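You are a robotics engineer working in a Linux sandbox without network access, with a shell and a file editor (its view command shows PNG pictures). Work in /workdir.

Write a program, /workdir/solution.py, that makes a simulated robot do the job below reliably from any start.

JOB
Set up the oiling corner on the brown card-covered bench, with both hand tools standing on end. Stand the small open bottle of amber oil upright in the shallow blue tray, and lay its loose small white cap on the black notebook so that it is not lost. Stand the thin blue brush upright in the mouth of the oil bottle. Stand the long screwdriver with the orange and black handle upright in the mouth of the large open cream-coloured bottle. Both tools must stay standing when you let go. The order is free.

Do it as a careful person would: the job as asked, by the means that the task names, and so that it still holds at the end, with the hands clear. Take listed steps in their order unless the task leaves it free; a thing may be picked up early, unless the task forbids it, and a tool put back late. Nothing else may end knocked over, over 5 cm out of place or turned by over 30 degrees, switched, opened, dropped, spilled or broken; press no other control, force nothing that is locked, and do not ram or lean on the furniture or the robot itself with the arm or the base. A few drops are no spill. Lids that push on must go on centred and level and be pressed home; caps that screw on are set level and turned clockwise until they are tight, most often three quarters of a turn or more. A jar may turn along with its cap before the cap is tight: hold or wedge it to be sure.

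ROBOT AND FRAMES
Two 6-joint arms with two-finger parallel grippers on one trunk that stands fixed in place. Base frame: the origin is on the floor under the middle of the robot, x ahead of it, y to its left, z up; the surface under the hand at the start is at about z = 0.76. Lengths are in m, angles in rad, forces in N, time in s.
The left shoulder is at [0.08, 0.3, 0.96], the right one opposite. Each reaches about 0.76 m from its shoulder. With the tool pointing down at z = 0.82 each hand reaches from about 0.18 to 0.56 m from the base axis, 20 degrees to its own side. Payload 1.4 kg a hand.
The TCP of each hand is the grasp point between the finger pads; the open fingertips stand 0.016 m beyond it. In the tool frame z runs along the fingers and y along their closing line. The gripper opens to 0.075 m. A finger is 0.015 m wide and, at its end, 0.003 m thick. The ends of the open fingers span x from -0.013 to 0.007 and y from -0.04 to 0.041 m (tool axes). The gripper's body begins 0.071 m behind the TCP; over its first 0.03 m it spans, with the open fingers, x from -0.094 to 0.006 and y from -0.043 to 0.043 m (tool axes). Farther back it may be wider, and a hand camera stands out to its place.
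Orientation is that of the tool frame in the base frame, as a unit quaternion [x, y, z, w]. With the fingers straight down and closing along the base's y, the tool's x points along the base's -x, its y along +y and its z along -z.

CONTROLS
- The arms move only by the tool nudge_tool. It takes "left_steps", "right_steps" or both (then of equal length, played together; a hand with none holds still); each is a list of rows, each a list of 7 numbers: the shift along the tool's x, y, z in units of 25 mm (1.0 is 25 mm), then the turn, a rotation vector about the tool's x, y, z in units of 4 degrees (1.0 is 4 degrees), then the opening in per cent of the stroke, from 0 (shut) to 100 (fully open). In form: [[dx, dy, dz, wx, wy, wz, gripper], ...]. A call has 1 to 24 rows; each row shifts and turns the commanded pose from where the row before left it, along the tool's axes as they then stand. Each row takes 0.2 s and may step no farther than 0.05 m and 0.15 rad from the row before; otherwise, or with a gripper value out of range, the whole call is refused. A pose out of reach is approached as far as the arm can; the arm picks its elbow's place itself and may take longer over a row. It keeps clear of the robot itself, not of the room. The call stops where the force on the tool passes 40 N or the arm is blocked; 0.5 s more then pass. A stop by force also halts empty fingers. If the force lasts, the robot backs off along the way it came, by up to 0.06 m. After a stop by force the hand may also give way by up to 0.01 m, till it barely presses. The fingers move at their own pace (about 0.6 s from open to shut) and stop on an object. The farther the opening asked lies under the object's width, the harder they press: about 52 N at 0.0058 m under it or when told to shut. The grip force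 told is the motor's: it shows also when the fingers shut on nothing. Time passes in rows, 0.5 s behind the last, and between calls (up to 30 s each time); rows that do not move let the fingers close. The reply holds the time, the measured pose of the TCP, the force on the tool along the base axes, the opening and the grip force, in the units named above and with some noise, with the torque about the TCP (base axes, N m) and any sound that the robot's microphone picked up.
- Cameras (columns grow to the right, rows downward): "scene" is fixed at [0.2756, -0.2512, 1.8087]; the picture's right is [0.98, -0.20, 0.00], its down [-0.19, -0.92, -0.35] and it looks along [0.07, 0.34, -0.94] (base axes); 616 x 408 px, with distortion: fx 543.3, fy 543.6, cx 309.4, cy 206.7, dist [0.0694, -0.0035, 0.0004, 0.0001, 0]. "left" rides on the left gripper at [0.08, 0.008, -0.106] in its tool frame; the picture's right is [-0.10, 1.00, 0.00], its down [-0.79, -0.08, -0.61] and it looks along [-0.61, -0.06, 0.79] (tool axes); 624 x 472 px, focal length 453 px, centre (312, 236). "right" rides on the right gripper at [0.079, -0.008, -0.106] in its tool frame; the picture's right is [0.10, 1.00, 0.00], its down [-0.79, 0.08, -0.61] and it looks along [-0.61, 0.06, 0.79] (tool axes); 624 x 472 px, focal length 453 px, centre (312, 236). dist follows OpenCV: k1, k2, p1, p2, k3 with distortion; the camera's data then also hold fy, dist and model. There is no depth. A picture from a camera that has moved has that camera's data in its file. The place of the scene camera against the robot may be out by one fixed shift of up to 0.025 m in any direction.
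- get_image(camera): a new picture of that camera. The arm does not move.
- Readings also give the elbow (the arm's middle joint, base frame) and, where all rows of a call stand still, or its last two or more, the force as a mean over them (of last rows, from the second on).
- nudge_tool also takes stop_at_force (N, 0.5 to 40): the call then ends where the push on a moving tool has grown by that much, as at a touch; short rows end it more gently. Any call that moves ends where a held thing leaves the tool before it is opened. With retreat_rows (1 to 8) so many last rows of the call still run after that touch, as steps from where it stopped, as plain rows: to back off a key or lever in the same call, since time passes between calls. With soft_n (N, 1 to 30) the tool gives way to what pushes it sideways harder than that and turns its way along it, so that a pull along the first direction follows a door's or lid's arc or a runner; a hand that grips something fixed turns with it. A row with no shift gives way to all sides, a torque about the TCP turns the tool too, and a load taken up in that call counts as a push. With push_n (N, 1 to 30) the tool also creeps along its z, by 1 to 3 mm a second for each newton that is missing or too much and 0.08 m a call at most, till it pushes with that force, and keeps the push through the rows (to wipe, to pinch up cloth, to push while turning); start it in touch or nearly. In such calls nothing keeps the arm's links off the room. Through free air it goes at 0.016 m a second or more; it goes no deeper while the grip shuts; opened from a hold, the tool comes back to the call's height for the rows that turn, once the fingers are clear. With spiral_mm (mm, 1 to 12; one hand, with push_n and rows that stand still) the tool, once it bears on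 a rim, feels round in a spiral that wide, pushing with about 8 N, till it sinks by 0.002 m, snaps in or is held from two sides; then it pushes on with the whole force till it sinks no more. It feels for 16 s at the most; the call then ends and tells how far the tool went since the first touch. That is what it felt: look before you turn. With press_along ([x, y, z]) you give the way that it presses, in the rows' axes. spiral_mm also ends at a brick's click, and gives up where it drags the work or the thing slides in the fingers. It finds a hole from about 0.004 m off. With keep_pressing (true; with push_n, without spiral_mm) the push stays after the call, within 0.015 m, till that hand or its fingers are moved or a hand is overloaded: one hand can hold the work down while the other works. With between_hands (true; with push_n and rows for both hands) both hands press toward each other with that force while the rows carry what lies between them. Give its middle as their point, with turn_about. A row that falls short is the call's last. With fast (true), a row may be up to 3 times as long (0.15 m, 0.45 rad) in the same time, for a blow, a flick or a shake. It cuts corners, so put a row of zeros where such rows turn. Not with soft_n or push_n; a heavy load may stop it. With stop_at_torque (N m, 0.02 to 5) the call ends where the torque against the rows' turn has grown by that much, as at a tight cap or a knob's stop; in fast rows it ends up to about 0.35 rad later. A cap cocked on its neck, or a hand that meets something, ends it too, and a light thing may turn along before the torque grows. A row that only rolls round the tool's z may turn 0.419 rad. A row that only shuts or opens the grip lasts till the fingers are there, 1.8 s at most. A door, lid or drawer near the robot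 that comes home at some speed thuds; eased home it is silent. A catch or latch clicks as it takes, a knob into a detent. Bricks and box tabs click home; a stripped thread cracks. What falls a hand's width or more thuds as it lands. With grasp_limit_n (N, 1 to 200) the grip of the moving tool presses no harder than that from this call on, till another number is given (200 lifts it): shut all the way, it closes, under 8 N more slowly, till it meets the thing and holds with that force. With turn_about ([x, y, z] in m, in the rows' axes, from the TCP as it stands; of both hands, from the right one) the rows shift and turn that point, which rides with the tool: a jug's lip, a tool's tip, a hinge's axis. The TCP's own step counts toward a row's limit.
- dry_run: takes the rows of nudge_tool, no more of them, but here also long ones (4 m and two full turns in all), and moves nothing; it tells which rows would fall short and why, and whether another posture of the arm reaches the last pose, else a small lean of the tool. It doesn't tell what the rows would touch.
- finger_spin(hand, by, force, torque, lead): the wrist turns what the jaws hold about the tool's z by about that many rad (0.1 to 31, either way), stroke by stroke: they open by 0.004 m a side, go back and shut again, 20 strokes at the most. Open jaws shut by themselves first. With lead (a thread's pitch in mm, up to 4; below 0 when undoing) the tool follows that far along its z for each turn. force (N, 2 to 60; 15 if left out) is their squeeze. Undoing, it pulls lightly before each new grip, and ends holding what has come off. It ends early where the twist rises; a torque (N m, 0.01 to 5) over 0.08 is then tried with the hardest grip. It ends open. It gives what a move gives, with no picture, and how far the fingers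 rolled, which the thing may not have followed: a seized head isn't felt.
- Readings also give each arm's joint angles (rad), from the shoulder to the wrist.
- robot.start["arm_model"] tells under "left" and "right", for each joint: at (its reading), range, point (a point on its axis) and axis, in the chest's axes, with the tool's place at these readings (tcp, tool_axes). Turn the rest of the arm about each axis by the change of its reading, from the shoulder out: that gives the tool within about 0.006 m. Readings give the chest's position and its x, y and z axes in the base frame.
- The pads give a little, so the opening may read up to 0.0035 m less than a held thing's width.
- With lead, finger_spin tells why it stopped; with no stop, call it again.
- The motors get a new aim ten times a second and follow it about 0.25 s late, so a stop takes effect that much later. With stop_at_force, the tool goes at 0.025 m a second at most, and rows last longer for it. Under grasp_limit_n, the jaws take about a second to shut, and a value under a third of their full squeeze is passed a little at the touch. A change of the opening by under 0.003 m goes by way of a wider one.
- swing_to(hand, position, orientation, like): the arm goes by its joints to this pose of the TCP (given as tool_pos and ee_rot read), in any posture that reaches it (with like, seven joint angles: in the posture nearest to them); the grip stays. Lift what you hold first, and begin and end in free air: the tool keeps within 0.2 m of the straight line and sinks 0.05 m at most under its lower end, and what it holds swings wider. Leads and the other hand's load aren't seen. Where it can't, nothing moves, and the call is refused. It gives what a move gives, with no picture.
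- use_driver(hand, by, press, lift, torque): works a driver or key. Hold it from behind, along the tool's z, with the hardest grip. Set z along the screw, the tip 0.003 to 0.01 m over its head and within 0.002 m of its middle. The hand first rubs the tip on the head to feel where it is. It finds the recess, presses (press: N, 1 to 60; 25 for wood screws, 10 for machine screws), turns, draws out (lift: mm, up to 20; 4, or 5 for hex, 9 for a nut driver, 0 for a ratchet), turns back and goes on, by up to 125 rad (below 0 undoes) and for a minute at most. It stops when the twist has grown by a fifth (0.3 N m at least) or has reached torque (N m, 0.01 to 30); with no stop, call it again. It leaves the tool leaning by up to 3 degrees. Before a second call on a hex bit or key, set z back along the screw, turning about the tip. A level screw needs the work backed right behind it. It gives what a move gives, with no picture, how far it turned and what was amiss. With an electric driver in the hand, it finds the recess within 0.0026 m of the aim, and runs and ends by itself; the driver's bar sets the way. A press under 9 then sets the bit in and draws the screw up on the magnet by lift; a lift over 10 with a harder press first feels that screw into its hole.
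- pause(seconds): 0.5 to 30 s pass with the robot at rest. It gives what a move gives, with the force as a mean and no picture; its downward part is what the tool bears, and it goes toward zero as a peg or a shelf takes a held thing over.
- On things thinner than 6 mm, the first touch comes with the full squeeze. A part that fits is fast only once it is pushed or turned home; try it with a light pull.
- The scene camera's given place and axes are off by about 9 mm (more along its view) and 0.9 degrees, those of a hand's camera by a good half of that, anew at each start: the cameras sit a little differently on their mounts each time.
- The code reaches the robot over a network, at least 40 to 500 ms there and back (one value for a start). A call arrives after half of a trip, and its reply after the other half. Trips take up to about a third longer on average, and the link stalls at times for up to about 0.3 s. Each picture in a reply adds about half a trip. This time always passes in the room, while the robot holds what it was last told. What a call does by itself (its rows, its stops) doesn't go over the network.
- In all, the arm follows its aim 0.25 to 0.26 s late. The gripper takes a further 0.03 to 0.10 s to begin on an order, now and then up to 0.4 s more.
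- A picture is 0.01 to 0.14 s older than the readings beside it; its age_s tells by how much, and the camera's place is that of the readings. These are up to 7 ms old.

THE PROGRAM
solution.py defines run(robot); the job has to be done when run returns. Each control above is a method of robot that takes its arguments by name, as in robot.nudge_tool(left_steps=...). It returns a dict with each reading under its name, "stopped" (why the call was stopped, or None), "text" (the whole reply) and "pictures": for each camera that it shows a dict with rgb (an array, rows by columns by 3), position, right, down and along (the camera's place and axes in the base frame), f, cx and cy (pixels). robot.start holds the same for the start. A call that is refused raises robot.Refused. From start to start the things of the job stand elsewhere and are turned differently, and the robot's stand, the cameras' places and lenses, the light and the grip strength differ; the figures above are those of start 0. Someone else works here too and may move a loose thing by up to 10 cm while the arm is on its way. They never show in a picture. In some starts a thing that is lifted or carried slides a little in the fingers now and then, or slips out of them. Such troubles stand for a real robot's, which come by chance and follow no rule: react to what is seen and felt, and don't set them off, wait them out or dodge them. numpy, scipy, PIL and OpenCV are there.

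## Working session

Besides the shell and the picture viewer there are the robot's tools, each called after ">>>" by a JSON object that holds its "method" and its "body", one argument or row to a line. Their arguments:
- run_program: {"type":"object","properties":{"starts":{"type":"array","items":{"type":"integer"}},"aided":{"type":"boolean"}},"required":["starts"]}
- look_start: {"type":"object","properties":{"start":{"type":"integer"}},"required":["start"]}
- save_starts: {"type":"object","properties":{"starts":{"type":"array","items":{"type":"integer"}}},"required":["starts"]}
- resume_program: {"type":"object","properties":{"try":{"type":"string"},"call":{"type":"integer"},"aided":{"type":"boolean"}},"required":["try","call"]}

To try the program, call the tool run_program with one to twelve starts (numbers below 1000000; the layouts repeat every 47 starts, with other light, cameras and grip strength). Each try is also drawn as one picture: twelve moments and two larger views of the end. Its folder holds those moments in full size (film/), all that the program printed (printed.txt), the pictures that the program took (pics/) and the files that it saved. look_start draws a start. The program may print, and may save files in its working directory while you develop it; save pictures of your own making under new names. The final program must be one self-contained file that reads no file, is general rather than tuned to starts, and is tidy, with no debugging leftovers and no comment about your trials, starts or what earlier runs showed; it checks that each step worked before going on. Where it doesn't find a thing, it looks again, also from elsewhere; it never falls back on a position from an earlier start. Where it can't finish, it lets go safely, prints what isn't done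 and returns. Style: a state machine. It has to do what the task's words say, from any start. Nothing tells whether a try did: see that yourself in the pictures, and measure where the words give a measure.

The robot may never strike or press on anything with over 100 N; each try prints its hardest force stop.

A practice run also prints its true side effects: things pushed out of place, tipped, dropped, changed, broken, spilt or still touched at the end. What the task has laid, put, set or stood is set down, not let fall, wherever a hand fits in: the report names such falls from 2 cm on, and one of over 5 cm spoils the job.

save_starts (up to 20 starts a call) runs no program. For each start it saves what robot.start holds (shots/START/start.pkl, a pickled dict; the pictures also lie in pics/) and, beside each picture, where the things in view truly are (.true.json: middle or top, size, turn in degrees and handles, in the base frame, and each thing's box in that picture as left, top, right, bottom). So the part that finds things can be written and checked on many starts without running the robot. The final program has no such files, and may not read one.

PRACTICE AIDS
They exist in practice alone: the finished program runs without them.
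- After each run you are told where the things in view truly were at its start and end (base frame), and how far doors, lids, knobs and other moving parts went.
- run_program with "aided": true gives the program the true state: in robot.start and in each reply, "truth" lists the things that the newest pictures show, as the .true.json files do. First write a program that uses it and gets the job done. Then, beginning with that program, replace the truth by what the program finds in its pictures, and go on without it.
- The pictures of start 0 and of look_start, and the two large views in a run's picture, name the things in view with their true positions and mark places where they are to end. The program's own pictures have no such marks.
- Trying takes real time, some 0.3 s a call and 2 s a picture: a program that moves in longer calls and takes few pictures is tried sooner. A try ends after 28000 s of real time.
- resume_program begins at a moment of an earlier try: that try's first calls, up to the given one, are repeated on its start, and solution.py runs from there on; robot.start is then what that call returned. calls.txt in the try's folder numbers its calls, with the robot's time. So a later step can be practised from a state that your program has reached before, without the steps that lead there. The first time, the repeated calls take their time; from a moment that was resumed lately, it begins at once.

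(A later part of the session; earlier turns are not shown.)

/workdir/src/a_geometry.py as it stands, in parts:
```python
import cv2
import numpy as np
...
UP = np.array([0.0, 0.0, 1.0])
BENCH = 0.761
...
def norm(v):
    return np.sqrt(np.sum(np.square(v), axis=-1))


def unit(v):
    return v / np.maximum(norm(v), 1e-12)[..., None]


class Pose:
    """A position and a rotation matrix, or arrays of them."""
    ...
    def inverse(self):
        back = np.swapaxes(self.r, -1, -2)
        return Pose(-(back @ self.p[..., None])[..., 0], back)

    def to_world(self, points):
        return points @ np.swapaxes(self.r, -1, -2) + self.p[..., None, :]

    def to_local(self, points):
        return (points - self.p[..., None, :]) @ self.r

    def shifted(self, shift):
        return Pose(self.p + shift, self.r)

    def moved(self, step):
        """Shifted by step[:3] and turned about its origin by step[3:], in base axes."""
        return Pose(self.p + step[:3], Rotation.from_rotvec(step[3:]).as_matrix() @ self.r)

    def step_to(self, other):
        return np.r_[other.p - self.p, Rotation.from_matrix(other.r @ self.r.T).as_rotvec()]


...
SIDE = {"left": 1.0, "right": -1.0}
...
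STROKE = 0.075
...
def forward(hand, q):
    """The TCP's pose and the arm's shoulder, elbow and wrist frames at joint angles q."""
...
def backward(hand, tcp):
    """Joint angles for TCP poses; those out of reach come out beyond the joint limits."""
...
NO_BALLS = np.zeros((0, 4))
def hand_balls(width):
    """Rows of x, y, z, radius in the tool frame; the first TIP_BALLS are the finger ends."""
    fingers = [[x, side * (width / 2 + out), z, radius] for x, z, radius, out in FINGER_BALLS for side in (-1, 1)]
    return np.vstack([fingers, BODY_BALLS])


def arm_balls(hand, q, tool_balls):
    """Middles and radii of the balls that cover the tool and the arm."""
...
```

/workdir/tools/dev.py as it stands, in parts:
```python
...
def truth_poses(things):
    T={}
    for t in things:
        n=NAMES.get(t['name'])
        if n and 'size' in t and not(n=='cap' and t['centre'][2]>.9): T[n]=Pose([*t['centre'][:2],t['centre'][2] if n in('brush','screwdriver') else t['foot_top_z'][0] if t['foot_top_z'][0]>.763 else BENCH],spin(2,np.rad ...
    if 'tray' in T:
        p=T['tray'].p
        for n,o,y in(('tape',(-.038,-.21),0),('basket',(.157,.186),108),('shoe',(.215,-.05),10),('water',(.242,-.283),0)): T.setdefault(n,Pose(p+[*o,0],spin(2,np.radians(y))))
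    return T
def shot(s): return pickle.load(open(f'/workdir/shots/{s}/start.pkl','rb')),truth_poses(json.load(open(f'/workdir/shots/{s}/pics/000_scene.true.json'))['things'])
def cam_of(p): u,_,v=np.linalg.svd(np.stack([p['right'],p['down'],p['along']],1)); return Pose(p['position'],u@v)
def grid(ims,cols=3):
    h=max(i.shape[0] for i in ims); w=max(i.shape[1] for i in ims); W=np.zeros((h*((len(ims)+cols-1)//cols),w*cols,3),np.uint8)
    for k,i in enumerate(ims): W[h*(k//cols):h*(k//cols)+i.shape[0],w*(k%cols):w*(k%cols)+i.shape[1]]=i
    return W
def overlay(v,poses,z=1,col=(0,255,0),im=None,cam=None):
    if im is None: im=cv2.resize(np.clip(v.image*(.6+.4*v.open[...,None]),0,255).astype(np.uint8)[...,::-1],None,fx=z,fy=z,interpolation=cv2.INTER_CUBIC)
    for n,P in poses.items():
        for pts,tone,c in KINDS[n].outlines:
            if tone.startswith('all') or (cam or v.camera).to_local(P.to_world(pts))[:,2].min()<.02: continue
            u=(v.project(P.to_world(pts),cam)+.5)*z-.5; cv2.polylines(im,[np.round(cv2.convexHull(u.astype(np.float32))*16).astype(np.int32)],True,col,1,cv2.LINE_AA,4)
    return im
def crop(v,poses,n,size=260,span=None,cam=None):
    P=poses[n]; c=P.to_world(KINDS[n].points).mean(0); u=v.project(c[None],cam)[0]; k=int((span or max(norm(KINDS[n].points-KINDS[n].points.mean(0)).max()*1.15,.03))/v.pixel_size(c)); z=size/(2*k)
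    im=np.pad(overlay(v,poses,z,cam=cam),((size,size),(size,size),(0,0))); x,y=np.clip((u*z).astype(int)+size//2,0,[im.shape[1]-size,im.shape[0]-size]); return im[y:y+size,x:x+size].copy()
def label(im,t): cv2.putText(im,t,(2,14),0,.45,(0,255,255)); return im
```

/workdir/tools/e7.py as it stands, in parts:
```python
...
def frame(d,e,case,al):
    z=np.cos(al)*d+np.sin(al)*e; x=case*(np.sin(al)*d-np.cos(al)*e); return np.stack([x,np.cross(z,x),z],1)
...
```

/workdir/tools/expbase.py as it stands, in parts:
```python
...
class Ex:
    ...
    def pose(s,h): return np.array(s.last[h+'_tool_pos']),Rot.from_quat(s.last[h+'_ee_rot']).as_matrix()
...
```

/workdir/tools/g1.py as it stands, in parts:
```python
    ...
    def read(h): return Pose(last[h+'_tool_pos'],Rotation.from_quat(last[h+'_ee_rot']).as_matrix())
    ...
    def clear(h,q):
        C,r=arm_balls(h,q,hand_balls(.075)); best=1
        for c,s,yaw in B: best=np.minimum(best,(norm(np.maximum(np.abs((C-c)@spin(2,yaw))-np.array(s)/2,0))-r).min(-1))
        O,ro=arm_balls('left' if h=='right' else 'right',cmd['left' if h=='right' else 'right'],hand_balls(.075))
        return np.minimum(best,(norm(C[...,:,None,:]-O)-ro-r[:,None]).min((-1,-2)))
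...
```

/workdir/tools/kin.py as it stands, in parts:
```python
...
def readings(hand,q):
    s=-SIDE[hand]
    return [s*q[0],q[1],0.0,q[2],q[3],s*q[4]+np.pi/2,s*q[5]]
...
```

View /workdir/viz/a.png

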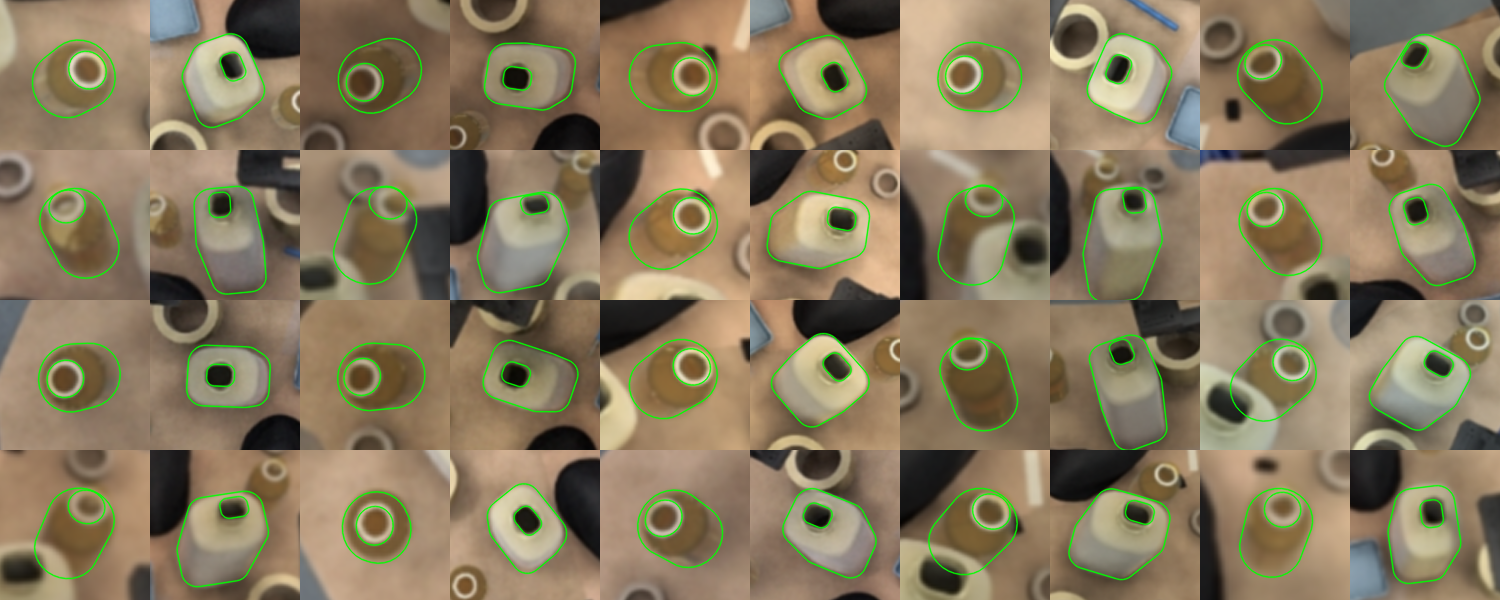

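```bash
cd /workdir; cat > src/b_shapes.py <<'E'

# ------------------------------------------------------------------ things

def rounded(length, width, corner, z):
    """Points round a level rectangle with rounded corners."""
    angle = (np.arange(4)[:, None] + np.linspace(0, 1, 9)).ravel() * np.pi / 2
    middles = np.repeat([[1, 1], [-1, 1], [-1, -1], [1, -1]], 9, 0) * [length / 2 - corner, width / 2 - corner]
    return np.c_[middles + corner * np.c_[np.cos(angle), np.sin(angle)], np.full(36, z)]


def discs(*rings):
    """Points round an upright body, given as (z, diameter) pairs."""
    return np.vstack([rounded(diameter, diameter, diameter / 2, z) for z, diameter in rings])


def rod(*rings):
    """Points round a body along x, given as (x, diameter) pairs."""
    return discs(*rings)[:, [2, 0, 1]]


def slab(*sections):
    """Corners of a body, given as (z, x from, x to, y from, y to) sections."""
    return np.array([[x, y, z] for z, x0, x1, y0, y1 in sections for x in (x0, x1) for y in (y0, y1)])


class Kind:
    """How a thing looks and how much room it takes, in its own frame.

    outlines: (points, tone, samples, grain). The points' convex hull shows as a patch of that tone, with details
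        as fine as grain. Tone "all ..." has no edge there, "other" is any edge, "line" a thin bright line.
    sure: the score from which a match counts.    rough: how far the outlines may be from the real ones.
    period: the turn after which it looks the same, 0 if it is round.
    hollow: how far from the origin the first outline's tone may lie.
    blocks: (length, width, corner, top) of upright prisms.    balls: rows of x, y, z, radius.
    rest: the origin's height above what it lies on.    front: outlines count only above this z.
    """

    def __init__(self, label, outlines, sure, rough=0.0004, period=0.0, hollow=0.0, blocks=(), balls=NO_BALLS,
                 rest=0.0, front=-1.0):
        self.label, self.outlines, self.sure, self.rough = label, outlines, sure, rough
        self.period, self.hollow, self.rest, self.front = period, hollow, rest, front
        self.blocks, self.balls = blocks, np.array(balls)
        self.points = np.vstack([outline[0] for outline in outlines])
        self.middle = (self.points.min(0) + self.points.max(0)) / 2
        self.radius = norm(self.points[:, :2]).max()
        self.grain = min(outline[3] for outline in outlines)


TRAY_FLOOR, NOTEBOOK_TOP, OIL_MOUTH, GLUE_MOUTH = 0.004, 0.013, 0.097, 0.171
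BRUSH_END, BRUSH_TIP, DRIVER_TIP = -0.043, 0.068, 0.102

KINDS = {
    "tray": Kind("blue tray", [
        (np.vstack([rounded(0.11, 0.075, 0.0088, z) for z in (0.016, 0.0145)] + [rounded(0.104, 0.068, 0.004, 0)]),
         "slate", 60, 0.004)],
        0.6, period=np.pi, hollow=0.03, blocks=[(0.11, 0.075, 0.008, 0.016)]),
    "basket": Kind("basket", [(rounded(0.36, 0.28, 0.045, 0.104), "red", 48, 0.009)],
                   0.45, 0.004, np.pi, 0.14, [(0.36, 0.28, 0.04, 0.107)]),
    "notebook": Kind("notebook", [
        (np.vstack([rounded(0.153, 0.21, 0.002, z) for z in (0, 0.013)]), "black", 56, 0.007),
        (rounded(0.115, 0.17, 0.002, 0.013), "all black", 16, 0.007)],
        0.68, 0.0015, np.pi, 0.02, [(0.155, 0.21, 0.002, NOTEBOOK_TOP)]),
    "glue": Kind("cream bottle", [
        (rounded(0.031, 0.024, 0.009, GLUE_MOUTH), "darker", 32, 0.002),
        (np.vstack([rounded(0.088, 0.07, 0.02, z) for z in (0.006, 0.128)] + [discs((0.152, 0.036))]),
         "other", 40, 0.003),
        (rounded(0.07, 0.055, 0.02, 0.138), "all cream", 20, 0.003)],
        0.55, period=np.pi,
        blocks=[(0.088, 0.07, 0.02, 0.138), (0.062, 0.054, 0.025, 0.148), (0.039, 0.039, 0.0195, GLUE_MOUTH)],
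        balls=[[x, 0, z, 0.041] for x in (-0.009, 0.009) for z in (0.036, 0.07, 0.105)] + [[0, 0, 0.15, 0.022]]),
    "oil": Kind("oil bottle", [
        (discs((0.05, 0.038)), "all amber", 20, 0.002),
        (discs((0.083, 0.025)), "line", 32, 0.002),
        (discs((0, 0.046), (0.004, 0.052), (0.062, 0.052), (0.082, 0.028)), "amber", 36, 0.003)],
        0.4, hollow=0.015, blocks=[(0.052, 0.052, 0.026, 0.07), (0.028, 0.028, 0.014, OIL_MOUTH)],
        balls=[[0, 0, 0.024, 0.029], [0, 0, 0.05, 0.029], [0, 0, 0.082, 0.016]]),
    "cap": Kind("white cap", [
        (discs((0.014, 0.027), (0.012, 0.028), (0, 0.028)), "white", 36, 0.0025),
        (discs((0.014, 0.014)), "all white", 10, 0.0025)],
        0.65, blocks=[(0.028, 0.028, 0.014, 0.014)], balls=[[0, 0, 0.007, 0.014]]),
    "screwdriver": Kind("screwdriver", [
        (rod((-0.025, 0.025), (-0.003, 0.025), (0.001, 0.02)), "orange", 28, 0.003),
        (rod((-0.102, 0.02), (-0.097, 0.029), (-0.085, 0.032)), "orange", 20, 0.003),
        (rod((-0.08, 0.032), (-0.055, 0.032), (-0.028, 0.024)), "black", 28, 0.003),
        (rod((0.004, 0.0055), (0.102, 0.0055)), "other", 32, 0.0025)],
        0.5, period=2 * np.pi, hollow=0.014, rest=0.015,
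        balls=[[x, 0, 0, 0.017] for x in np.linspace(-0.086, -0.012, 6)]
        + [[x, 0, 0, 0.005] for x in np.linspace(0.012, 0.098, 8)]),
    "brush": Kind("blue brush", [
        (rod((BRUSH_END, 0.009), (0.043, 0.009)), "blue", 64, 0.0025),
        (rod((0.047, 0.006), (BRUSH_TIP, 0.005)), "other", 16, 0.002),
        (rod((0.049, 0.001), (0.062, 0.001)), "all grey", 8, 0.002)],
        0.55, period=2 * np.pi, rest=0.0045, balls=[[x, 0, 0, 0.0055] for x in np.linspace(-0.039, 0.064, 10)]),
    "tape": Kind("tape roll", [
        (discs((0.044, 0.086)), "cream", 24, 0.004), (discs((0.044, 0.056)), "darker", 24, 0.004),
        (discs((0.044, 0.072)), "all cream", 12, 0.004)],
        0.55, 0.001, hollow=0.036, blocks=[(0.086, 0.086, 0.043, 0.044)]),
    "shoe": Kind("shoe", [
        (rounded(0.235, 0.1, 0.05, 0.025), "black", 48, 0.01),
        (rounded(0.18, 0.05, 0.025, 0.04), "all black", 16, 0.01)],
        0.55, 0.008, np.pi, 0.02, [(0.24, 0.105, 0.05, 0.07)]),
    "water": Kind("water bottle", [
        (discs((0.192, 0.033), (0.178, 0.033)), "brighter", 24, 0.003),
        (discs((0.192, 0.022)), "all white", 16, 0.003)],
        0.85, 0.002, blocks=[(0.066, 0.066, 0.033, 0.17), (0.04, 0.04, 0.02, 0.192)]),
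}
FINGER_END = [(0.016, -0.004, 0.0072, 0.0, 0.0028), (-0.012, -0.0296, 0.0072, 0.0007, 0.0079)]
FINGERS = Kind("open fingers", [((slab(*FINGER_END) + [0, STROKE / 2, 0]) * [1, side, 1], "darker", 60, 0.001)
                                for side in (-1, 1)], 0.8, 0.0002, front=-0.006)


def gripper_hulls(width):
    """Convex bodies, in the tool frame, that hide part of the hand's own picture."""
    finger = slab((0.018, -0.006, 0.009, -0.001, 0.004), (-0.012, -0.033, 0.009, -0.001, 0.01),
                  (-0.065, -0.09, 0.009, 0.002, 0.03))
    return [(finger + [0, width / 2, 0]) * [1, side, 1] for side in (-1, 1)] + [
        slab((-0.066, -0.09, 0.009, -0.05, 0.05), (-0.08, -0.09, 0.009, -0.05, 0.05))]

E
cat > src/c_vision.py <<'E'

# ------------------------------------------------------------------ vision

def ramp(value, low, high):
    """0 at low, 1 at high."""
    return np.clip((value - low) / (high - low), 0, 1)


def sample(image, pixels):
    """The image's values at pixels of any shape."""
    flat = np.clip(pixels, -9, 9999).astype(np.float32).reshape(-1, 2)
    rows = np.concatenate([flat, np.zeros((-len(flat) % 512 or 512, 2), np.float32)]).reshape(-1, 512, 2)
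    values = cv2.remap(image, rows, None, cv2.INTER_LINEAR, borderMode=cv2.BORDER_REPLICATE)
    return values.reshape((-1,) + image.shape[2:])[:len(flat)].reshape(pixels.shape[:-1] + image.shape[2:])


def camera_of(picture):
    u, _, v = np.linalg.svd(np.stack([picture["right"], picture["down"], picture["along"]], 1))
    return Pose(picture["position"], u @ v)


class View:
    """One picture, freed of distortion, with maps of how far each pixel has each tone."""

    def __init__(self, picture, camera):
        self.camera, self.focal = camera, picture["f"]
        self.lens = np.array([[picture["f"], 0, picture["cx"] - 0.5],
                              [0, picture.get("fy", picture["f"]), picture["cy"] - 0.5], [0, 0, 1]])
        image = np.asarray(picture["rgb"], np.float32)
        inside = np.ones(image.shape[:2], np.float32)
        if "dist" in picture:
            image, inside = (cv2.undistort(i, self.lens, np.array(picture["dist"], float)) for i in (image, inside))
        self.open = cv2.erode((inside > 0.99).astype(np.float32), np.ones((5, 5)), borderValue=0)
        self.image = cv2.GaussianBlur(image, (0, 0), 0.7)
        self.log = np.log(self.image + 10)
        light = self.log.mean(2)
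        self.tones = {"brighter": light / 0.3, "darker": -light / 0.3}
        self.hidden = lambda points: np.zeros(len(points), bool)

    def project(self, points):
        local = self.camera.to_local(points) @ self.lens.T
        return local[..., :2] / np.maximum(local[..., 2:], 1e-3)

    def pixel_size(self, point):
        return max(self.camera.to_local(point[None])[0, 2], 0.03) / self.focal

    def cover(self, points):
        """Leave out what lies behind a convex body."""
        ahead = points[self.camera.to_local(points)[:, 2] > 0.01]
        if len(ahead) > 2:
            cv2.fillConvexPoly(self.open, cv2.convexHull(self.project(ahead).round().astype(np.int32)), 0)

    def judge_tones(self, earlier):
        """Make the tone maps, judged against the bench card's colour, and return that colour."""
        x, y = np.meshgrid(np.arange(0.2, 0.7, 0.005), np.arange(-0.35, 0.3, 0.005))
        pixels = self.project(np.c_[x.ravel(), y.ravel(), np.full(x.size, BENCH)])
        colours = sample(self.log, pixels)[sample(self.open, pixels) > 0.5]
        warm = colours[(np.abs(np.diff(colours) + 0.23) < 0.2).all(1) & (colours[:, 1] > np.log(55))]
        card = np.log([180.0, 153.0, 128.0]) if earlier is None else earlier
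        if len(warm) > 150:
            colour = np.median(warm, 0)
            card = colour if earlier is None else (colour + card + (colour - card).mean()) / 2
        red, green, blue = np.moveaxis(self.log - card.astype(np.float32), -1, 0)
        light, a, b = (red + green + blue) / 3, green - red, blue - green
        self.tones.update(
            slate=ramp(a + b, 0.2, 0.5) * ramp(light, -0.9, -0.6) * ramp(a + b, 1.5, 1.2),
            blue=ramp(a + b, 0.3, 0.8) * ramp(light, -1.1, -0.8),
            black=ramp(light, -0.2, -0.5) * ramp(a, -0.15, 0),
            white=np.maximum(ramp(a + b, 0.12, 0.24) * ramp(light, -0.25, 0), ramp(light, 0.2, 0.4)),
            grey=ramp(a + b, 0.02, 0.17) * ramp(a + b, 0.5, 0.35),
            cream=ramp(a, 0.03, 0.09) * ramp(light, -0.5, -0.25) * ramp(b, 0.14, 0.07),
            amber=ramp(b, -0.06, -0.2) * ramp(a, -0.2, -0.1) * ramp(light, 0.25, 0.05),
            orange=ramp(a, -0.06, -0.18) * ramp(b, -0.03, -0.1) * ramp(a, -0.8, -0.6),
            red=ramp(a, -0.4, -0.8))
        return card

    def contrast(self, tone, inner, outer):
        """About 1 where an outline of this tone passes between the inner and the outer pixel."""
        if tone.startswith("all "):
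            return sample(self.tones[tone[4:]], (inner + outer) / 2)
        if tone == "other":
            return norm(sample(self.log, inner) - sample(self.log, outer)) / 0.4
        if tone == "line":
            sides = [sample(self.tones["brighter"], p + (p - other) / 4) for p, other in ((inner, outer), (outer, inner))]
            return 1.5 * (sample(self.tones["brighter"], (inner + outer) / 2) - 0.7 * np.maximum(*sides)
                          - 0.3 * np.minimum(*sides))
        return sample(self.tones[tone], inner) - sample(self.tones[tone], outer)

    def contours(self, kind, pose, share=1.0):
        """For each outline: tone, grain, unhidden points along it in the thing's frame, their normals in the picture."""
        for points, tone, count, grain in kind.outlines:
            placed = pose.to_world(points)
            pixels, depth = self.project(placed), np.maximum(self.camera.to_local(placed)[:, 2], 1e-3)
            first = cv2.convexHull(pixels.astype(np.float32), returnPoints=False)[:, 0]
            second = np.roll(first, -1)
            sides = pixels[second] - pixels[first]
            ends = np.r_[0, np.cumsum(norm(sides) + 1e-9)]
            places = (np.arange(int(count * share)) + 0.5) / int(count * share) * ends[-1]
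            k = np.searchsorted(ends, places) - 1
            first, second, t = first[k], second[k], (places - ends[k]) / np.diff(ends)[k]
            t = (t * depth[first] / (t * depth[first] + (1 - t) * depth[second]))[:, None]
            edge = points[first] * (1 - t) + points[second] * t
            keep = (edge[:, 2] > kind.front) & ~self.hidden(pose.to_world(edge))
            yield tone, max(grain, 1.4 * self.pixel_size(pose.p)), edge[keep], unit(sides[k, ::-1] * [1, -1])[keep]

    def scores(self, kind, pose, shifts, share=1.0):
        """How well a thing matches at each shift of a pose (about 0 to 1), and how much of it is in sight."""
        moves = (shifts @ self.camera.r @ self.lens.T).astype(np.float32)[:, None]
        total = seen = 0
        for tone, grain, edge, normals in self.contours(kind, pose, share):
            local, across = self.camera.to_local(pose.to_world(edge)), np.c_[normals, np.zeros(len(edge))] * grain
            inner, outer = (((local + side * across) @ self.lens.T).astype(np.float32) + moves for side in (-1, 1))
            inner, outer = (p[..., :2] / np.maximum(p[..., 2:], 1e-3) for p in (inner, outer))
            shown = sample(self.open, outer) * sample(self.open, inner)
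            total = total + (np.clip(self.contrast(tone, inner, outer), -0.5, 1) * shown).sum(1)
            seen = seen + shown.sum(1)
        whole = share * sum(outline[2] for outline in kind.outlines)
        return total / np.maximum(seen, 0.45 * whole), seen / whole

    def search(self, kind, pose, reach, swing, axes=np.eye(3), allowed=None):
        """The best match within reach along the first two axes and within swing about the third: score, pose."""
        size = self.pixel_size(pose.p)
        step = max(kind.grain, 1.4 * size)
        a, b = np.meshgrid(*(np.arange(-(r // step), r // step + 1) * step for r in np.broadcast_to(reach, 2)))
        shifts = np.c_[a.ravel(), b.ravel()] @ axes[:, :2].T
        if allowed is not None:
            shifts = shifts[allowed(pose.p + shifts)]
        if len(shifts) > 4000:
            points, tone = kind.outlines[0][:2]
            window = np.ones((2 * min(int((kind.hollow + step) / size), 100) + 1,) * 2)
            near = cv2.dilate(self.tones[tone.replace("all ", "")] * self.open, window)
            near = sample(near, self.project(pose.to_world(points.mean(0)[None] * UP) + shifts))
            shifts = shifts[near > 0.4] if tone.replace("all ", "") not in ("darker", "brighter") else shifts
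        turn = 2 * step / kind.radius
        turns = min(swing, kind.period / 2 + turn / 2 * (kind.period > 0)) // turn
        rough = []
        for angle in np.arange(-turns, turns + 1) * turn if len(shifts) else []:
            turned = pose.moved(np.r_[0, 0, 0, axes[:, 2] * angle])
            scores = self.scores(kind, turned, shifts, 0.4 if len(shifts) > 300 else 1.0)[0]
            rough += [(scores[k], turned.shifted(shifts[k])) for k in np.argsort(-scores)[:3]]
        close = np.array([[i, j, 0] for i in range(-2, 3) for j in range(-2, 3)]) @ axes.T * step / 2
        best = (0.0, pose)
        for _, match in sorted(rough, key=lambda item: -item[0])[:8]:
            scores = self.scores(kind, match, close)[0]
            best = max(best, (float(scores.max()), match.shifted(close[scores.argmax()])), key=lambda item: item[0])
        return best

    def edges(self, kind, pose, reach):
        """Points of the outlines, their normals, and the pixels where they are seen, within reach grains."""
        found = []
        for tone, grain, edge, normals in self.contours(kind, pose):
            if tone.startswith("all ") or not len(edge):
                continue
            wide = grain / self.pixel_size(pose.p)
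            far = max(reach * wide, 2.0)
            steps, normal = np.arange(-far - 0.5, far + 0.75, 0.5), normals[:, None]
            pixels = self.project(pose.to_world(edge))[:, None] + steps[:, None] * normal
            wide = wide if tone == "line" else min(wide, 3.0)
            fits = self.contrast(tone, pixels - wide * normal, pixels + wide * normal)
            sharp = fits if tone == "line" else norm(sample(self.image, pixels + 0.75 * normal)
                                                     - sample(self.image, pixels - 0.75 * normal))
            sharp = cv2.GaussianBlur(sharp.astype(np.float32), (0, 1), wide * 0.6 if tone == "line" else 0.5)
            peak = (sharp[:, 1:-1] >= sharp[:, :-2]) & (sharp[:, 1:-1] > sharp[:, 2:]) & (fits[:, 1:-1] > 0.2)
            strength = peak * (sharp * np.minimum(fits, 0.7) * np.exp(-0.5 * (steps / far) ** 2))[:, 1:-1]
            i, k = np.arange(len(edge)), strength.argmax(1) + 1
            before, at, after = sharp[i, k - 1], sharp[i, k], sharp[i, k + 1]
            fine = 0.25 * (before - after) / np.minimum(before - 2 * at + after, -1e-9)
            keep = (strength.max(1) > 0) & (sample(self.open, pixels[i, k]) > 0.99)
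            found.append((edge[keep], normals[keep], (pixels[i, k] + fine[:, None] * normals)[keep]))
        return [np.concatenate(part) for part in zip(*found)] if found else [np.zeros((0, n)) for n in (3, 2, 2)]

E
python - <<'E'
s=open('/workdir/tools/dev.py').read()
s=s.replace("T[n]=Pose([*t['centre'][:2]","T[n]=Pose([*t['centre'][:2]").replace("    if 'tray' in T:","    if 'brush' in T: T['brush']=T['brush']@Pose([-.0125,0,0])\n    if 'tray' in T:")
s=s.replace("for pts,tone,c in KINDS[n].outlines","for pts,tone,c,_ in KINDS[n].outlines").replace("v.project(P.to_world(pts),cam)","v.project(P.to_world(pts))").replace("v.project(c[None],cam)","v.project(c[None])")
open('/workdir/tools/dev.py','w').write(s)
E
cat > tools/t_scene.py <<'E'
exec(open('/workdir/tools/dev.py').read())
names=sys.argv[1].split(','); tm={n:0 for n in names}; R={n:[] for n in names}; bad=[]
for s in range(0,39,int(sys.argv[2])):
    d,T=shot(s); p=d['pictures']['scene']; v=View(p,cam_of(p))
    for h in SIDE:
        C,r=arm_balls(h,backward(h,Pose(d[h+'_tool_pos'],Rotation.from_quat(d[h+'_ee_rot']).as_matrix())),hand_balls(.075))
        for c,rr in zip(C,r): v.cover(c+discs((0,2*rr+.02)))
    v.judge_tones(None); off=v.search(KINDS['tray'],T['tray'],.06,.1)[1].p-T['tray'].p
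    def outside(X):
        ok=np.ones(len(X),bool)
        for m in('basket','notebook','tray'):
            if m!=n: ok&=(abs(T[m].shifted(off).to_local(X)[:,:2])>np.array(KINDS[m].blocks[0][:2])/2).any(1)
        return ok
    for n in names:
        t=time.time(); k=KINDS[n]; sc,P=v.search(k,Pose([.5,0,BENCH+k.rest]),(.33,.42),np.pi,allowed=outside); tm[n]+=time.time()-t
        e=P.p-T[n].p-off; ok=norm(e[:2])<(.04 if n in('basket','shoe','water') else .022)
        dy=abs((P.step_to(T[n])[5]+k.period/2)%k.period-k.period/2) if k.period else 0
        s2=v.search(k,Pose([.5,0,BENCH+k.rest]),(.33,.42),np.pi,allowed=lambda X:outside(X)&(norm((X-T[n].p-off)[:,:2])>max(.04,k.radius*.8)))[0] if s%3==0 else np.nan
        R[n].append((sc,ok,s2,dy,s))
        if not ok or dy>.4: bad.append(label(crop(v,{n:P},n,200,.12),'%d %s %.2f found'%(s,n,sc))); bad.append(label(crop(v,{n:T[n].shifted(off)},n,200,.12),'true %.2f'%v.search(k,T[n].shifted(off),.015,.1)[0]))
for n in names:
    r=np.array(R[n],float); ok=r[:,1]>0
    print('%-12s %.2fs ok %d'%(n,tm[n]/len(r),ok.sum()),'scores',np.percentile(r[ok,0],[0,10,50,100]),'false',np.nanpercentile(r[:,2],[50,100]),'wrong',[(int(r[i,4]),round(float(r[i,0]),2)) for i in np.where(~ok)[0]],'yaw bad',r[ok&(r[:,3]>.4),4])
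if bad: cv2.imwrite('/workdir/viz/%s.png'%sys.argv[3],grid(bad[:40],8))
E
export OMP_NUM_THREADS=1 OPENBLAS_NUM_THREADS=1; (python tools/t_scene.py tray,cap,oil,brush,tape,basket,shoe,water,notebook 1 a &  python tools/t_scene.py glue,screwdriver 2 b; wait)
```

```text
tray         0.41s ok 39 scores [0.878 0.891 0.939 0.986] false [0.377 0.55 ] wrong [] yaw bad []
cap          0.01s ok 39 scores [0.771 0.814 0.929 0.986] false [0.59  0.782] wrong [] yaw bad []
oil          0.02s ok 39 scores [0.173 0.587 0.713 0.951] false [0.222 0.427] wrong [] yaw bad []
brush        0.16s ok 39 scores [0.677 0.723 0.814 0.92 ] false [0.552 0.636] wrong [] yaw bad [11.]
tape         0.03s ok 31 scores [0.698 0.829 0.928 0.998] false [0.556 0.583] wrong [(5, 0.69), (10, 0.56), (11, 0.53), (18, 0.58), (19, 0.54), (21, 0.57), (26, 0.52), (38, 0.54)] yaw bad []
basket       0.20s ok 39 scores [0.649 0.859 0.982 1.   ] false [0.361 0.451] wrong [] yaw bad []
shoe         0.09s ok 39 scores [0.56  0.655 0.814 0.92 ] false [0.594 0.696] wrong [] yaw bad []
water        0.05s ok 35 scores [0.903 0.954 0.985 1.   ] false [0.883 0.99 ] wrong [(4, 0.98), (9, 0.99), (17, 0.89), (23, 0.62)] yaw bad []
notebook     0.29s ok 38 scores [0.7   0.757 0.912 0.999] false [0.472 0.682] wrong [(26, 0.75)] yaw bad []
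glue         3.18s ok 20 scores [0.844 0.855 0.909 0.97 ] false [0.691 0.714] wrong [] yaw bad []
screwdriver  0.39s ok 20 scores [0.596 0.625 0.721 0.803] false [0.453 0.576] wrong [] yaw bad []
```

```bash
cd /workdir; cat > src/d_world.py <<'E'

# ------------------------------------------------------- what is known so far

ROBOT_BLOCKS = [(Pose([0.06, 0, 0]), 0.24, 0.82, 0.0, 0.843, 0.893), (Pose(), 0.06, 0.06, 0.03, 0.0, 2.0)]
ON_BENCH = np.array([0.02, 0.02, 0.001, 0.006, 0.006, 0.4])
LYING = np.array([0.02, 0.02, 0.003, 0.04, 0.04, 0.4])
IN_HAND = np.array([0.004, 0.004, 0.004, 0.05, 0.05, 0.05])
SLACK = np.radians([0.15, 0.15, 0.2, 0.25, 0.25, 0.3])
TOOLS = ("brush", "screwdriver")


def reading_pose(readings, hand):
    return Pose(readings[hand + "_tool_pos"], Rotation.from_quat(readings[hand + "_ee_rot"]).as_matrix())


class Obstacles:
    """Upright prisms and balls."""

    def __init__(self, blocks, balls):
        self.blocks, self.balls = blocks, np.vstack([NO_BALLS] + balls).astype(np.float32)

    def distance(self, points):
        """From each point to the nearest obstacle; below 0 inside one."""
        x, y, z = np.ascontiguousarray(np.moveaxis(points, -1, 0), np.float32)
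        nearest = np.ones(x.shape, np.float32)
        for pose, length, width, corner, bottom, top in self.blocks:
            dx, dy, yaw = x - float(pose.p[0]), y - float(pose.p[1]), np.arctan2(pose.r[1, 0], pose.r[0, 0])
            c, s = float(np.cos(yaw)), float(np.sin(yaw))
            a, b = np.abs(c * dx + s * dy) - (length / 2 - corner), np.abs(c * dy - s * dx) - (width / 2 - corner)
            level = np.sqrt(np.maximum(a, 0) ** 2 + np.maximum(b, 0) ** 2) + np.minimum(np.maximum(a, b), 0) - corner
            high = np.maximum(z - float(top), float(bottom) - z)
            outside = np.sqrt(np.maximum(level, 0) ** 2 + np.maximum(high, 0) ** 2)
            nearest = np.minimum(nearest, outside + np.minimum(np.maximum(level, high), 0))
        for bx, by, bz, radius in self.balls:
            nearest = np.minimum(nearest, np.sqrt((x - bx) ** 2 + (y - by) ** 2 + (z - bz) ** 2) - radius)
        return nearest

    def hide(self, eye, points):
        """Whether the line of sight from each eye to each point is blocked."""
        way = eye[..., None, :] - points
        reach = np.minimum(norm(way) - 0.03, 0.4)[..., None] * np.linspace(0.02, 1, 26)
        return self.distance(points[..., None, :] + reach[..., None] * unit(way)[..., None, :]).min(-1) < 0


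class World:
    """A Kalman filter over the things' poses and the errors of the arms and cameras, fed with outlines."""

    def __init__(self, start):
        self.state, self.index, self.spread = {}, {}, np.zeros((0, 0))
        self.kinds, self.cards, self.mounts, self.held, self.carried = {}, {}, {}, {}, set()
        self.q, self.width = {}, {}
        self.put("scene", camera_of(start["pictures"]["scene"]), [0.012] * 6)
        for hand in SIDE:
            self.mounts[hand] = reading_pose(start, hand).inverse() @ camera_of(start["pictures"][hand])
            self.put(hand + " mount", self.mounts[hand], [0.005] * 3 + [0.007] * 3)
            self.put(hand + " joints", np.zeros(6), [0.015, 0.02, 0.03, 0.035, 0.035, 0.035])
            self.put(hand + " slack", np.zeros(6), SLACK)
            self.put(hand + " foot", np.zeros(3), [0.005] * 3)
        self.follow(start)

    def __getitem__(self, name):
        return self.state[name]

    def put(self, name, value, spread):
        """Set one part of the state and forget what was known of it."""
        if name not in self.index:
            self.index[name] = len(self.spread) + np.arange(len(spread))
            self.spread = np.pad(self.spread, (0, len(spread)))
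        k = self.index[name]
        self.state[name] = value
        self.spread[k, :] = self.spread[:, k] = 0
        self.spread[k, k] = np.square(spread)

    def free(self, name):
        """Whether a thing is held or is a tool on end, so that it may be anywhere in height and tilt."""
        return self.holder(name) is not None or name in TOOLS and name in self.kinds and self[name].r[2, 0] < -0.7

    def place(self, name, pose, scale=1.0):
        self.kinds.setdefault(name, KINDS[name])
        self.state[name] = pose
        self.put(name, pose, (IN_HAND if self.free(name) else LYING if name in TOOLS else ON_BENCH) * scale)

    def floor_at(self, point, name):
        """The height of what a thing would rest on here."""
        for support, height in (("notebook", NOTEBOOK_TOP), ("tray", TRAY_FLOOR)):
            if support in self.kinds and name in ("cap", "oil") + TOOLS and self.inside(support, point[None])[0]:
                return BENCH + height
        return BENCH

    def inside(self, name, points, margin=0.0):
        """Whether points lie over a thing, at least margin from its edge."""
        half = np.array(self.kinds[name].blocks[0][:2]) / 2 - margin
        return (np.abs(self[name].to_local(points)[..., :2]) < half).all(-1)

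    # ---- the arms

    def follow(self, readings):
        """Take over new readings; held things go along with the hands."""
        for hand in SIDE:
            self.q[hand], self.width[hand] = backward(hand, reading_pose(readings, hand)), readings[hand + "_width"]
        for hand, (name, grip) in self.held.items():
            pose = self.tcp(hand) @ grip
            if norm(pose.p - self[name].p) > 0.001:
                self.carried.add(name)
            self.state[name] = pose

    def holder(self, name):
        return next((hand for hand, (held, _) in self.held.items() if held == name), None)

    def attach(self, hand, name):
        self.held[hand] = (name, self.tcp(hand).inverse() @ self[name])

    def tcp(self, hand, q=None, state=None):
        """Where the hand truly is at joint readings q."""
        state, q = state or self.state, self.q[hand] if q is None else q
        return forward(hand, q + state[hand + " joints"] + state[hand + " slack"])[0].shifted(state[hand + " foot"])

    def joints_for(self, hand, tcp):
        return backward(hand, tcp.shifted(-self[hand + " foot"])) - self[hand + " joints"] - self[hand + " slack"]

    def load_balls(self, name, grip):
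        balls = self.kinds[name].balls
        return np.c_[grip.to_world(balls[:, :3]), balls[:, 3]]

    def tool_balls(self, hand):
        load = self.load_balls(*self.held[hand]) if hand in self.held else NO_BALLS
        return np.vstack([hand_balls(self.width[hand]), load])

    def arm_balls(self, hand, q, tool_balls):
        middles, radii = arm_balls(hand, q + self[hand + " joints"] + self[hand + " slack"], tool_balls)
        return middles + self[hand + " foot"], radii

    def obstacles(self, without=(), arms=()):
        blocks, balls = list(ROBOT_BLOCKS), []
        for name, kind in self.kinds.items():
            pose = self[name]
            if name in without or self.holder(name) not in (None,) + tuple(arms):
                continue
            if kind.blocks and self.holder(name) is None:
                blocks += [(pose, length, width, corner, 0.0, pose.p[2] + top) for length, width, corner, top in kind.blocks]
            else:
                balls.append(self.load_balls(name, pose))
        for hand in arms:
            balls.append(np.column_stack(self.arm_balls(hand, self.q[hand], hand_balls(self.width[hand]))))
        return Obstacles(blocks, balls)

    # ---- the filter

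    def pose_of(self, part, state):
        """The pose of a thing, a camera or a pair of fingers."""
        hand, _, what = part.partition(" ")
        if hand not in SIDE:
            return state[part]
        return self.tcp(hand, state=state) if what == "fingers" else self.tcp(hand, state=state) @ state[hand + " mount"]

    def rates(self, part, state):
        """How a part's pose changes with the state."""
        rates, hand = np.zeros((6, len(self.spread))), part.partition(" ")[0]
        if hand not in SIDE:
            rates[:, self.index[part]] = np.eye(6)
            return rates
        pose, tcp = self.pose_of(part, state), self.tcp(hand, state=state)
        turned = self.tcp(hand, self.q[hand] + 1e-4 * np.eye(6), state) @ (tcp.inverse() @ pose)
        by_joint = np.c_[turned.p - pose.p, Rotation.from_matrix(turned.r @ pose.r.T).as_rotvec()].T / 1e-4
        rates[:, self.index[hand + " joints"]] = rates[:, self.index[hand + " slack"]] = by_joint
        rates[:3, self.index[hand + " foot"]] = np.eye(3)
        if part == hand:
            rates[:, self.index[hand + " mount"]] = np.kron(np.eye(2), tcp.r)
        return rates

    def doubt(self, camera, part):
        """Standard deviation of a part's position as seen from a camera."""
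        lever = self.pose_of(part, self.state).p - self.pose_of(camera, self.state).p
        own, seen = self.rates(camera, self.state), self.rates(part, self.state)
        rates = seen[:3] - own[:3] - np.cross(own[3:].T, lever).T
        return np.sqrt(np.linalg.eigvalsh(rates @ self.spread @ rates.T).max())

    def solve(self, camera, view, edges):
        """The likeliest state given the edges, its covariance, and how surprising it is."""
        state, step, eye = self.state, np.zeros(len(self.spread)), np.eye(len(self.spread))
        for leniency in (300, 100, 8, 3, 2, 2):
            eyepose, own = self.pose_of(camera, state), self.rates(camera, state)
            rows, misses = [], []
            for part, (points, normals, pixels) in edges.items():
                pose = self.pose_of(part, state)
                placed = pose.to_world(points)
                local = eyepose.to_local(placed)
                depth = np.maximum(local[:, 2:], 0.02)
                miss = ((local @ view.lens.T)[:, :2] / depth - pixels) * normals
                pull = np.c_[normals, -(normals * local[:, :2] / depth).sum(1)] * view.focal / depth @ eyepose.r.T
                row = (np.c_[pull, np.cross(placed - pose.p, pull)] @ self.rates(part, state)
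                       - np.c_[pull, np.cross(placed - eyepose.p, pull)] @ own)
                noise = np.hypot(0.5, self.kinds.get(part, FINGERS).rough * view.focal / depth[:, 0])
                weight = np.sqrt(0.2 / (noise ** 2 + (miss.sum(1) / leniency) ** 2))
                rows.append(row * weight[:, None])
                misses.append(miss.sum(1) * weight)
            rows, misses = np.vstack(rows), np.concatenate(misses)
            spread = np.linalg.solve(eye + self.spread @ rows.T @ rows, self.spread)
            wanted = rows @ step - misses
            step = spread @ rows.T @ wanted
            state = {name: value.moved(step[self.index[name]]) if isinstance(value, Pose)
                     else value + step[self.index[name]] for name, value in self.state.items()}
        return state, (spread + spread.T) / 2, step @ rows.T @ (wanted - rows @ step)

    def view(self, camera, picture):
        """Prepare a picture; a hand's picture also brings that arm's newest pose."""
        if camera in SIDE:
            self.q[camera] = backward(camera, camera_of(picture) @ self.mounts[camera].inverse())
            self.put(camera + " slack", np.zeros(6), SLACK)
        for hand, (name, grip) in self.held.items():
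            if hand == camera or name in self.carried:
                self.place(name, self.tcp(hand) @ grip)
        self.carried.clear()
        view = View(picture, self.pose_of(camera, self.state))
        if camera in SIDE and self.width[camera] > STROKE - 0.002 and self.doubt(camera, camera + " fingers") > 0.0008:
            reach = 3.5 * self.doubt(camera, camera + " fingers")
            score, pose = view.search(FINGERS, self.tcp(camera), reach, 0, view.camera.r)
            if score > FINGERS.sure:
                self.absorb(camera, view, {camera + " fingers": pose})
        for hull in gripper_hulls(self.width[camera]) if camera in SIDE else []:
            view.cover(self.tcp(camera).to_world(hull))
        for hand in SIDE if camera == "scene" else []:
            for middle, radius in zip(*self.arm_balls(hand, self.q[hand], self.tool_balls(hand))):
                view.cover(middle + discs((0, 2 * radius + 0.01)))
        self.cards[camera] = view.judge_tones(self.cards.get(camera))
        return view

    def sight(self, camera, view, name):
        """Let the view know what may hide a thing."""
        others = self.obstacles([name], [hand for hand in SIDE if camera in SIDE and hand != camera])
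        view.hidden = lambda points: others.hide(view.camera.p, points)

    def unclaimed(self, name, points):
        """Whether a thing could lie at these points, given the others."""
        free = (points[:, 0] > 0.15) & (points[:, 0] < self.far_limit(name) + 0.1) & (np.abs(points[:, 1]) < 0.45)
        for other, kind in self.kinds.items():
            bears = other in ("notebook", "tray") and name in ("cap", "oil") + TOOLS
            if other != name and kind.blocks and not bears and self.holder(other) is None:
                free &= ~self.inside(other, points, 0.005)
        return free

    def far_limit(self, name=None):
        return 0.8

    def seek(self, view, name, anywhere):
        """Search a picture for a thing lying on the bench, near where it was or anywhere."""
        kind, hidden = KINDS[name], view.hidden
        middle = np.array([0.5, 0, 0]) if anywhere else self[name].p
        view.hidden = lambda points: np.zeros(len(points), bool)
        _, pose = view.search(kind, Pose([middle[0], middle[1], BENCH + kind.rest]), (0.35, 0.45) if anywhere else 0.13,
                              np.pi, allowed=lambda points: self.unclaimed(name, points))
        view.hidden = hidden
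        return view.search(kind, pose.shifted(UP * (self.floor_at(pose.p, name) - BENCH)), 0.01, 0.1)

    def match(self, camera, view, name):
        """Search a picture for a thing near where it should be: score, pose, and the share of it in sight."""
        kind, pose = self.kinds[name], self[name]
        if view.camera.to_local(pose.to_world(kind.points))[:, 2].min() < 0.03:
            return 0.0, pose, 0.0
        shown = view.scores(kind, pose, np.zeros((1, 3)))[1][0]
        if shown < 0.2:
            return 0.0, pose, shown
        reach = min(3 * self.doubt(camera, name) + 0.008, 0.08)
        if self.free(name):
            way = unit(pose.p - view.camera.p)
            across = unit(np.cross(view.camera.r[:, 1], way))
            return view.search(kind, pose, reach + 0.008, 0.3, np.c_[across, np.cross(way, across), way]) + (shown,)
        swing = np.pi if name == "brush" else 0.5 if name == "glue" else 0.15
        return view.search(kind, pose, reach, swing) + (shown,)

    def absorb(self, camera, view, matches):
        """Update the state with matched outlines. A thing that disagrees with the rest has been moved."""
        def edges_at(poses, reach):
            found = {}
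            for part, pose in poses.items():
                if part in self.kinds:
                    self.sight(camera, view, part)
                found[part] = view.edges(self.kinds.get(part, FINGERS), pose, reach)
            return {part: edges for part, edges in found.items() if len(edges[0]) >= 8}

        def loosened(name):
            trial = copy.copy(self)
            trial.state, trial.spread = dict(self.state), self.spread.copy()
            trial.place(name, matches[name], 3 if self.free(name) else 1)
            return trial.solve(camera, view, edges)[2], name, trial

        edges = edges_at(matches, 1.5)
        if not edges:
            return
        state, _, surprise = self.solve(camera, view, edges)
        while surprise > 25 and set(edges) <= set(self.kinds):
            less, _, trial = min(map(loosened, edges), key=lambda item: item[0])
            if less > surprise - 10:
                break
            self.state, self.spread = trial.state, trial.spread
            state, _, surprise = self.solve(camera, view, edges)
        view.camera = self.pose_of(camera, state)
        edges = edges_at({part: self.pose_of(part, state) for part in edges}, 0.6)
        if edges and surprise < 60:
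            self.state, self.spread, _ = self.solve(camera, view, edges)
        view.camera = self.pose_of(camera, self.state)

    def observe(self, camera, picture, missing=()):
        """Learn from a picture, in which the missing things are sought everywhere; returns the things seen."""
        view, matches, self.report = self.view(camera, picture), {}, {}
        for name in KINDS:
            self.sight(camera, view, name)
            if name in missing:
                score, pose = self.seek(view, name, True)
                moved, shown = score > KINDS[name].sure, 1
            elif name in self.kinds:
                score, pose, shown = self.match(camera, view, name)
                moved = False
                if score < self.kinds[name].sure and shown > 0.7 and not self.free(name) and name in JOB_THINGS:
                    other_score, other_pose = self.seek(view, name, False)
                    if other_score > max(KINDS[name].sure + 0.05, score + 0.25):
                        score, pose, moved = other_score, other_pose, True
            else:
                continue
            self.report[name] = (score, shown, moved)
            if moved:
                self.kinds[name] = KINDS[name]
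                self.place(name, pose)
            if score > self.kinds.get(name, KINDS[name]).sure:
                matches[name] = pose
        self.absorb(camera, view, matches)
        self.last_view = view
        for hand, (name, grip) in list(self.held.items()):
            if name not in matches:
                self.state[name] = self.tcp(hand) @ grip
            self.attach(hand, name)
        return set(matches)

E
sed -i 's/^import cv2$/import copy\n\nimport cv2/; /map_coordinates/d' src/a_geometry.py
sed -i 's/^TOOLS = ("brush", "screwdriver")/TOOLS = ("brush", "screwdriver")\nJOB_THINGS = ("tray", "notebook", "glue", "oil", "cap") + TOOLS/' src/d_world.py
sed -i 's/        0.55, period=np.pi,$/        0.7, period=np.pi,/' src/b_shapes.py
cat > tools/t_ekf.py <<'E'
exec(open('/workdir/tools/dev.py').read())
out=[]
for s in map(int,sys.argv[1].split(',')):
    log,fr=pickle.load(open(f'/workdir/runs/013_start{s}/log.pkl','rb')); W=World(log[0][1]); T=truth_poses(log[1][3]); ims=[]
    for h in SIDE: W.view(h,log[0][1]['pictures'][h])
    for i,(c,p,r,t) in enumerate(log[1:]):
        W.follow(r); t0=time.time(); seen=W.observe(c,p,list(KINDS) if i==0 else ())
        sl=np.degrees(W[c+' slack']) if c in SIDE else np.zeros(6)
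        if len(sys.argv)>3: print(s,i,c[0],'%.1fs'%(time.time()-t0),'slack %.1f'%norm(sl/np.degrees(SLACK)),' '.join('%s%s%.2f/%.1f'%(n[:3],'!' if m else '+' if n in seen else '-',sc,sh) for n,(sc,sh,m) in W.report.items() if sh>.2))
        ims.append(label(overlay(W.last_view,{n:W[n] for n in W.kinds},.5),'%d'%i)); out.append((s,i,c,p,W.last_view.camera,{n:W[n] for n in W.kinds},dict(W.report),seen))
    print(s,' '.join(n[:3]+str(((W[n].p-T[n].p)*1e3).round(0).astype(int)) for n in W.kinds if n in T))
    for h in SIDE: print('   ',h,np.degrees(W[h+' joints']).round(1),(W[h+' foot']*1e3).round(1),(W.mounts[h].step_to(W[h+' mount'])*[1e3,1e3,1e3,57,57,57]).round(1))
    cv2.imwrite(f'/workdir/viz/{sys.argv[2]}.png',grid(ims,5))
pickle.dump([(a,b,c,d,(e.p,e.r),{n:(x.p,x.r) for n,x in f.items()},g,h) for a,b,c,d,e,f,g,h in out],open(f'/tmp/ekf_{sys.argv[2]}.pkl','wb'))
E
export OMP_NUM_THREADS=1 OPENBLAS_NUM_THREADS=1; python tools/t_ekf.py 8 a v
```

```text
8 0 s 8.7s slack 0.0 tra!0.98/1.0 bas!1.00/1.0 not!0.91/1.0 glu!0.86/1.0 oil!0.74/1.0 cap!0.91/1.0 scr!0.67/1.0 bru!0.85/1.0 tap!0.77/1.0 sho!0.70/1.0 wat!0.98/1.0
8 1 r 0.7s slack 0.1 tra+0.83/0.8 bas-0.38/0.8 cap+0.87/0.6 bru+0.97/1.0 sho-0.45/0.4
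8 2 r 0.4s slack 1.0 tra+0.93/0.5 bas-0.38/0.3 glu+0.80/1.0 tap+0.97/0.8 sho+0.77/0.6
8 3 r 0.3s slack 1.2 tra+0.97/1.0 bas-0.44/0.2 glu+0.88/1.0 tap+0.93/0.9 sho+0.96/0.8
8 4 r 0.8s slack 0.9 tra+1.00/1.0 cap+0.65/1.0 scr+0.81/0.9 bru+0.96/1.0 tap+0.90/0.7
8 5 r 0.9s slack 1.1 tra+0.98/1.0 oil+0.90/0.4 cap+0.83/0.8 scr+0.86/0.5 bru+1.00/0.7 sho+0.59/0.9
8 6 r 1.9s slack 0.5 glu-0.62/0.8 oil+0.80/0.8
8 7 r 0.9s slack 0.9 tra+0.99/0.9 not+1.00/0.7 cap-0.62/1.0 scr-0.48/0.5 bru+0.98/1.0
8 8 r 0.2s slack 2.2 tra+1.00/0.9 bas+0.55/0.4 not+1.00/0.8 cap+0.79/1.0
8 9 r 0.9s slack 2.4 tra+0.69/0.3 cap+0.99/1.0 scr+0.73/0.9 bru+0.96/0.4
8 10 l 1.3s slack 0.2 tra+0.61/0.9 bas-0.41/0.5 glu-0.57/0.3 oil+0.69/0.9 cap+0.87/1.0 bru+0.96/0.5 sho+0.60/0.8 wat-0.51/0.8
8 11 l 1.1s slack 0.8 tra+0.96/1.0 bas-0.32/0.2 not+0.97/0.5 glu+0.71/0.3 oil+0.46/0.8 cap+0.74/1.0 scr+0.66/0.3 bru+0.88/1.0 sho-0.36/0.4
8 12 l 0.1s slack 1.4 bas+0.54/0.3 not+1.00/0.9
8 13 l 0.3s slack 1.0 glu+0.79/0.9 oil+0.88/0.9 tap+0.78/1.0 sho+0.86/0.5 wat+0.97/1.0
8 14 l 0.9s slack 1.7 tra+1.00/0.7 cap+0.75/0.9 scr+0.93/0.6 bru+0.99/1.0
8 15 l 0.8s slack 1.1 tra+0.99/1.0 oil+0.64/0.3 scr+0.73/0.7 bru+1.00/1.0 tap+0.72/1.0
8 16 l 0.9s slack 1.3 tra+0.74/0.2 glu-0.47/0.2 cap+0.91/0.6 scr+0.74/1.0 bru+0.96/1.0 tap+0.87/1.0
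8 17 l 1.8s slack 0.8 glu-0.51/0.9 oil-0.25/0.5 tap+0.80/0.9 wat-0.62/0.6
8 18 s 0.6s slack 0.0 tra+0.99/1.0 bas+1.00/0.5 not+0.91/0.9 glu+0.87/1.0 oil+0.76/0.9 cap+0.93/1.0 scr+0.68/1.0 bru+0.89/1.0 tap+0.78/1.0 sho+0.78/0.7 wat+0.98/1.0
8 tra[-4 -2 -2] bas[-5 -2  0] not[-7  1  0] glu[-2 -5  1] oil[-1 -3  0] cap[-5 -2  1] scr[-6 -5 -3] bru[-4 -4 -1] tap[-4 -5  1] sho[-15  -6   0] wat[ 1 -5  0]
    left [ 1.1  0.9 -0.8  2.8  1.6 -1.3] [-3.3  2.2  2.3] [ 2.7  1.9  3.6  0.1 -0.  -0.2]
    right [ 0.4 -0.2  0.4  2.3  1.7  1.9] [ 5.2 -1.5  0. ] [-2.6 -0.2  5.3 -0.  -0.5  0.1]
```

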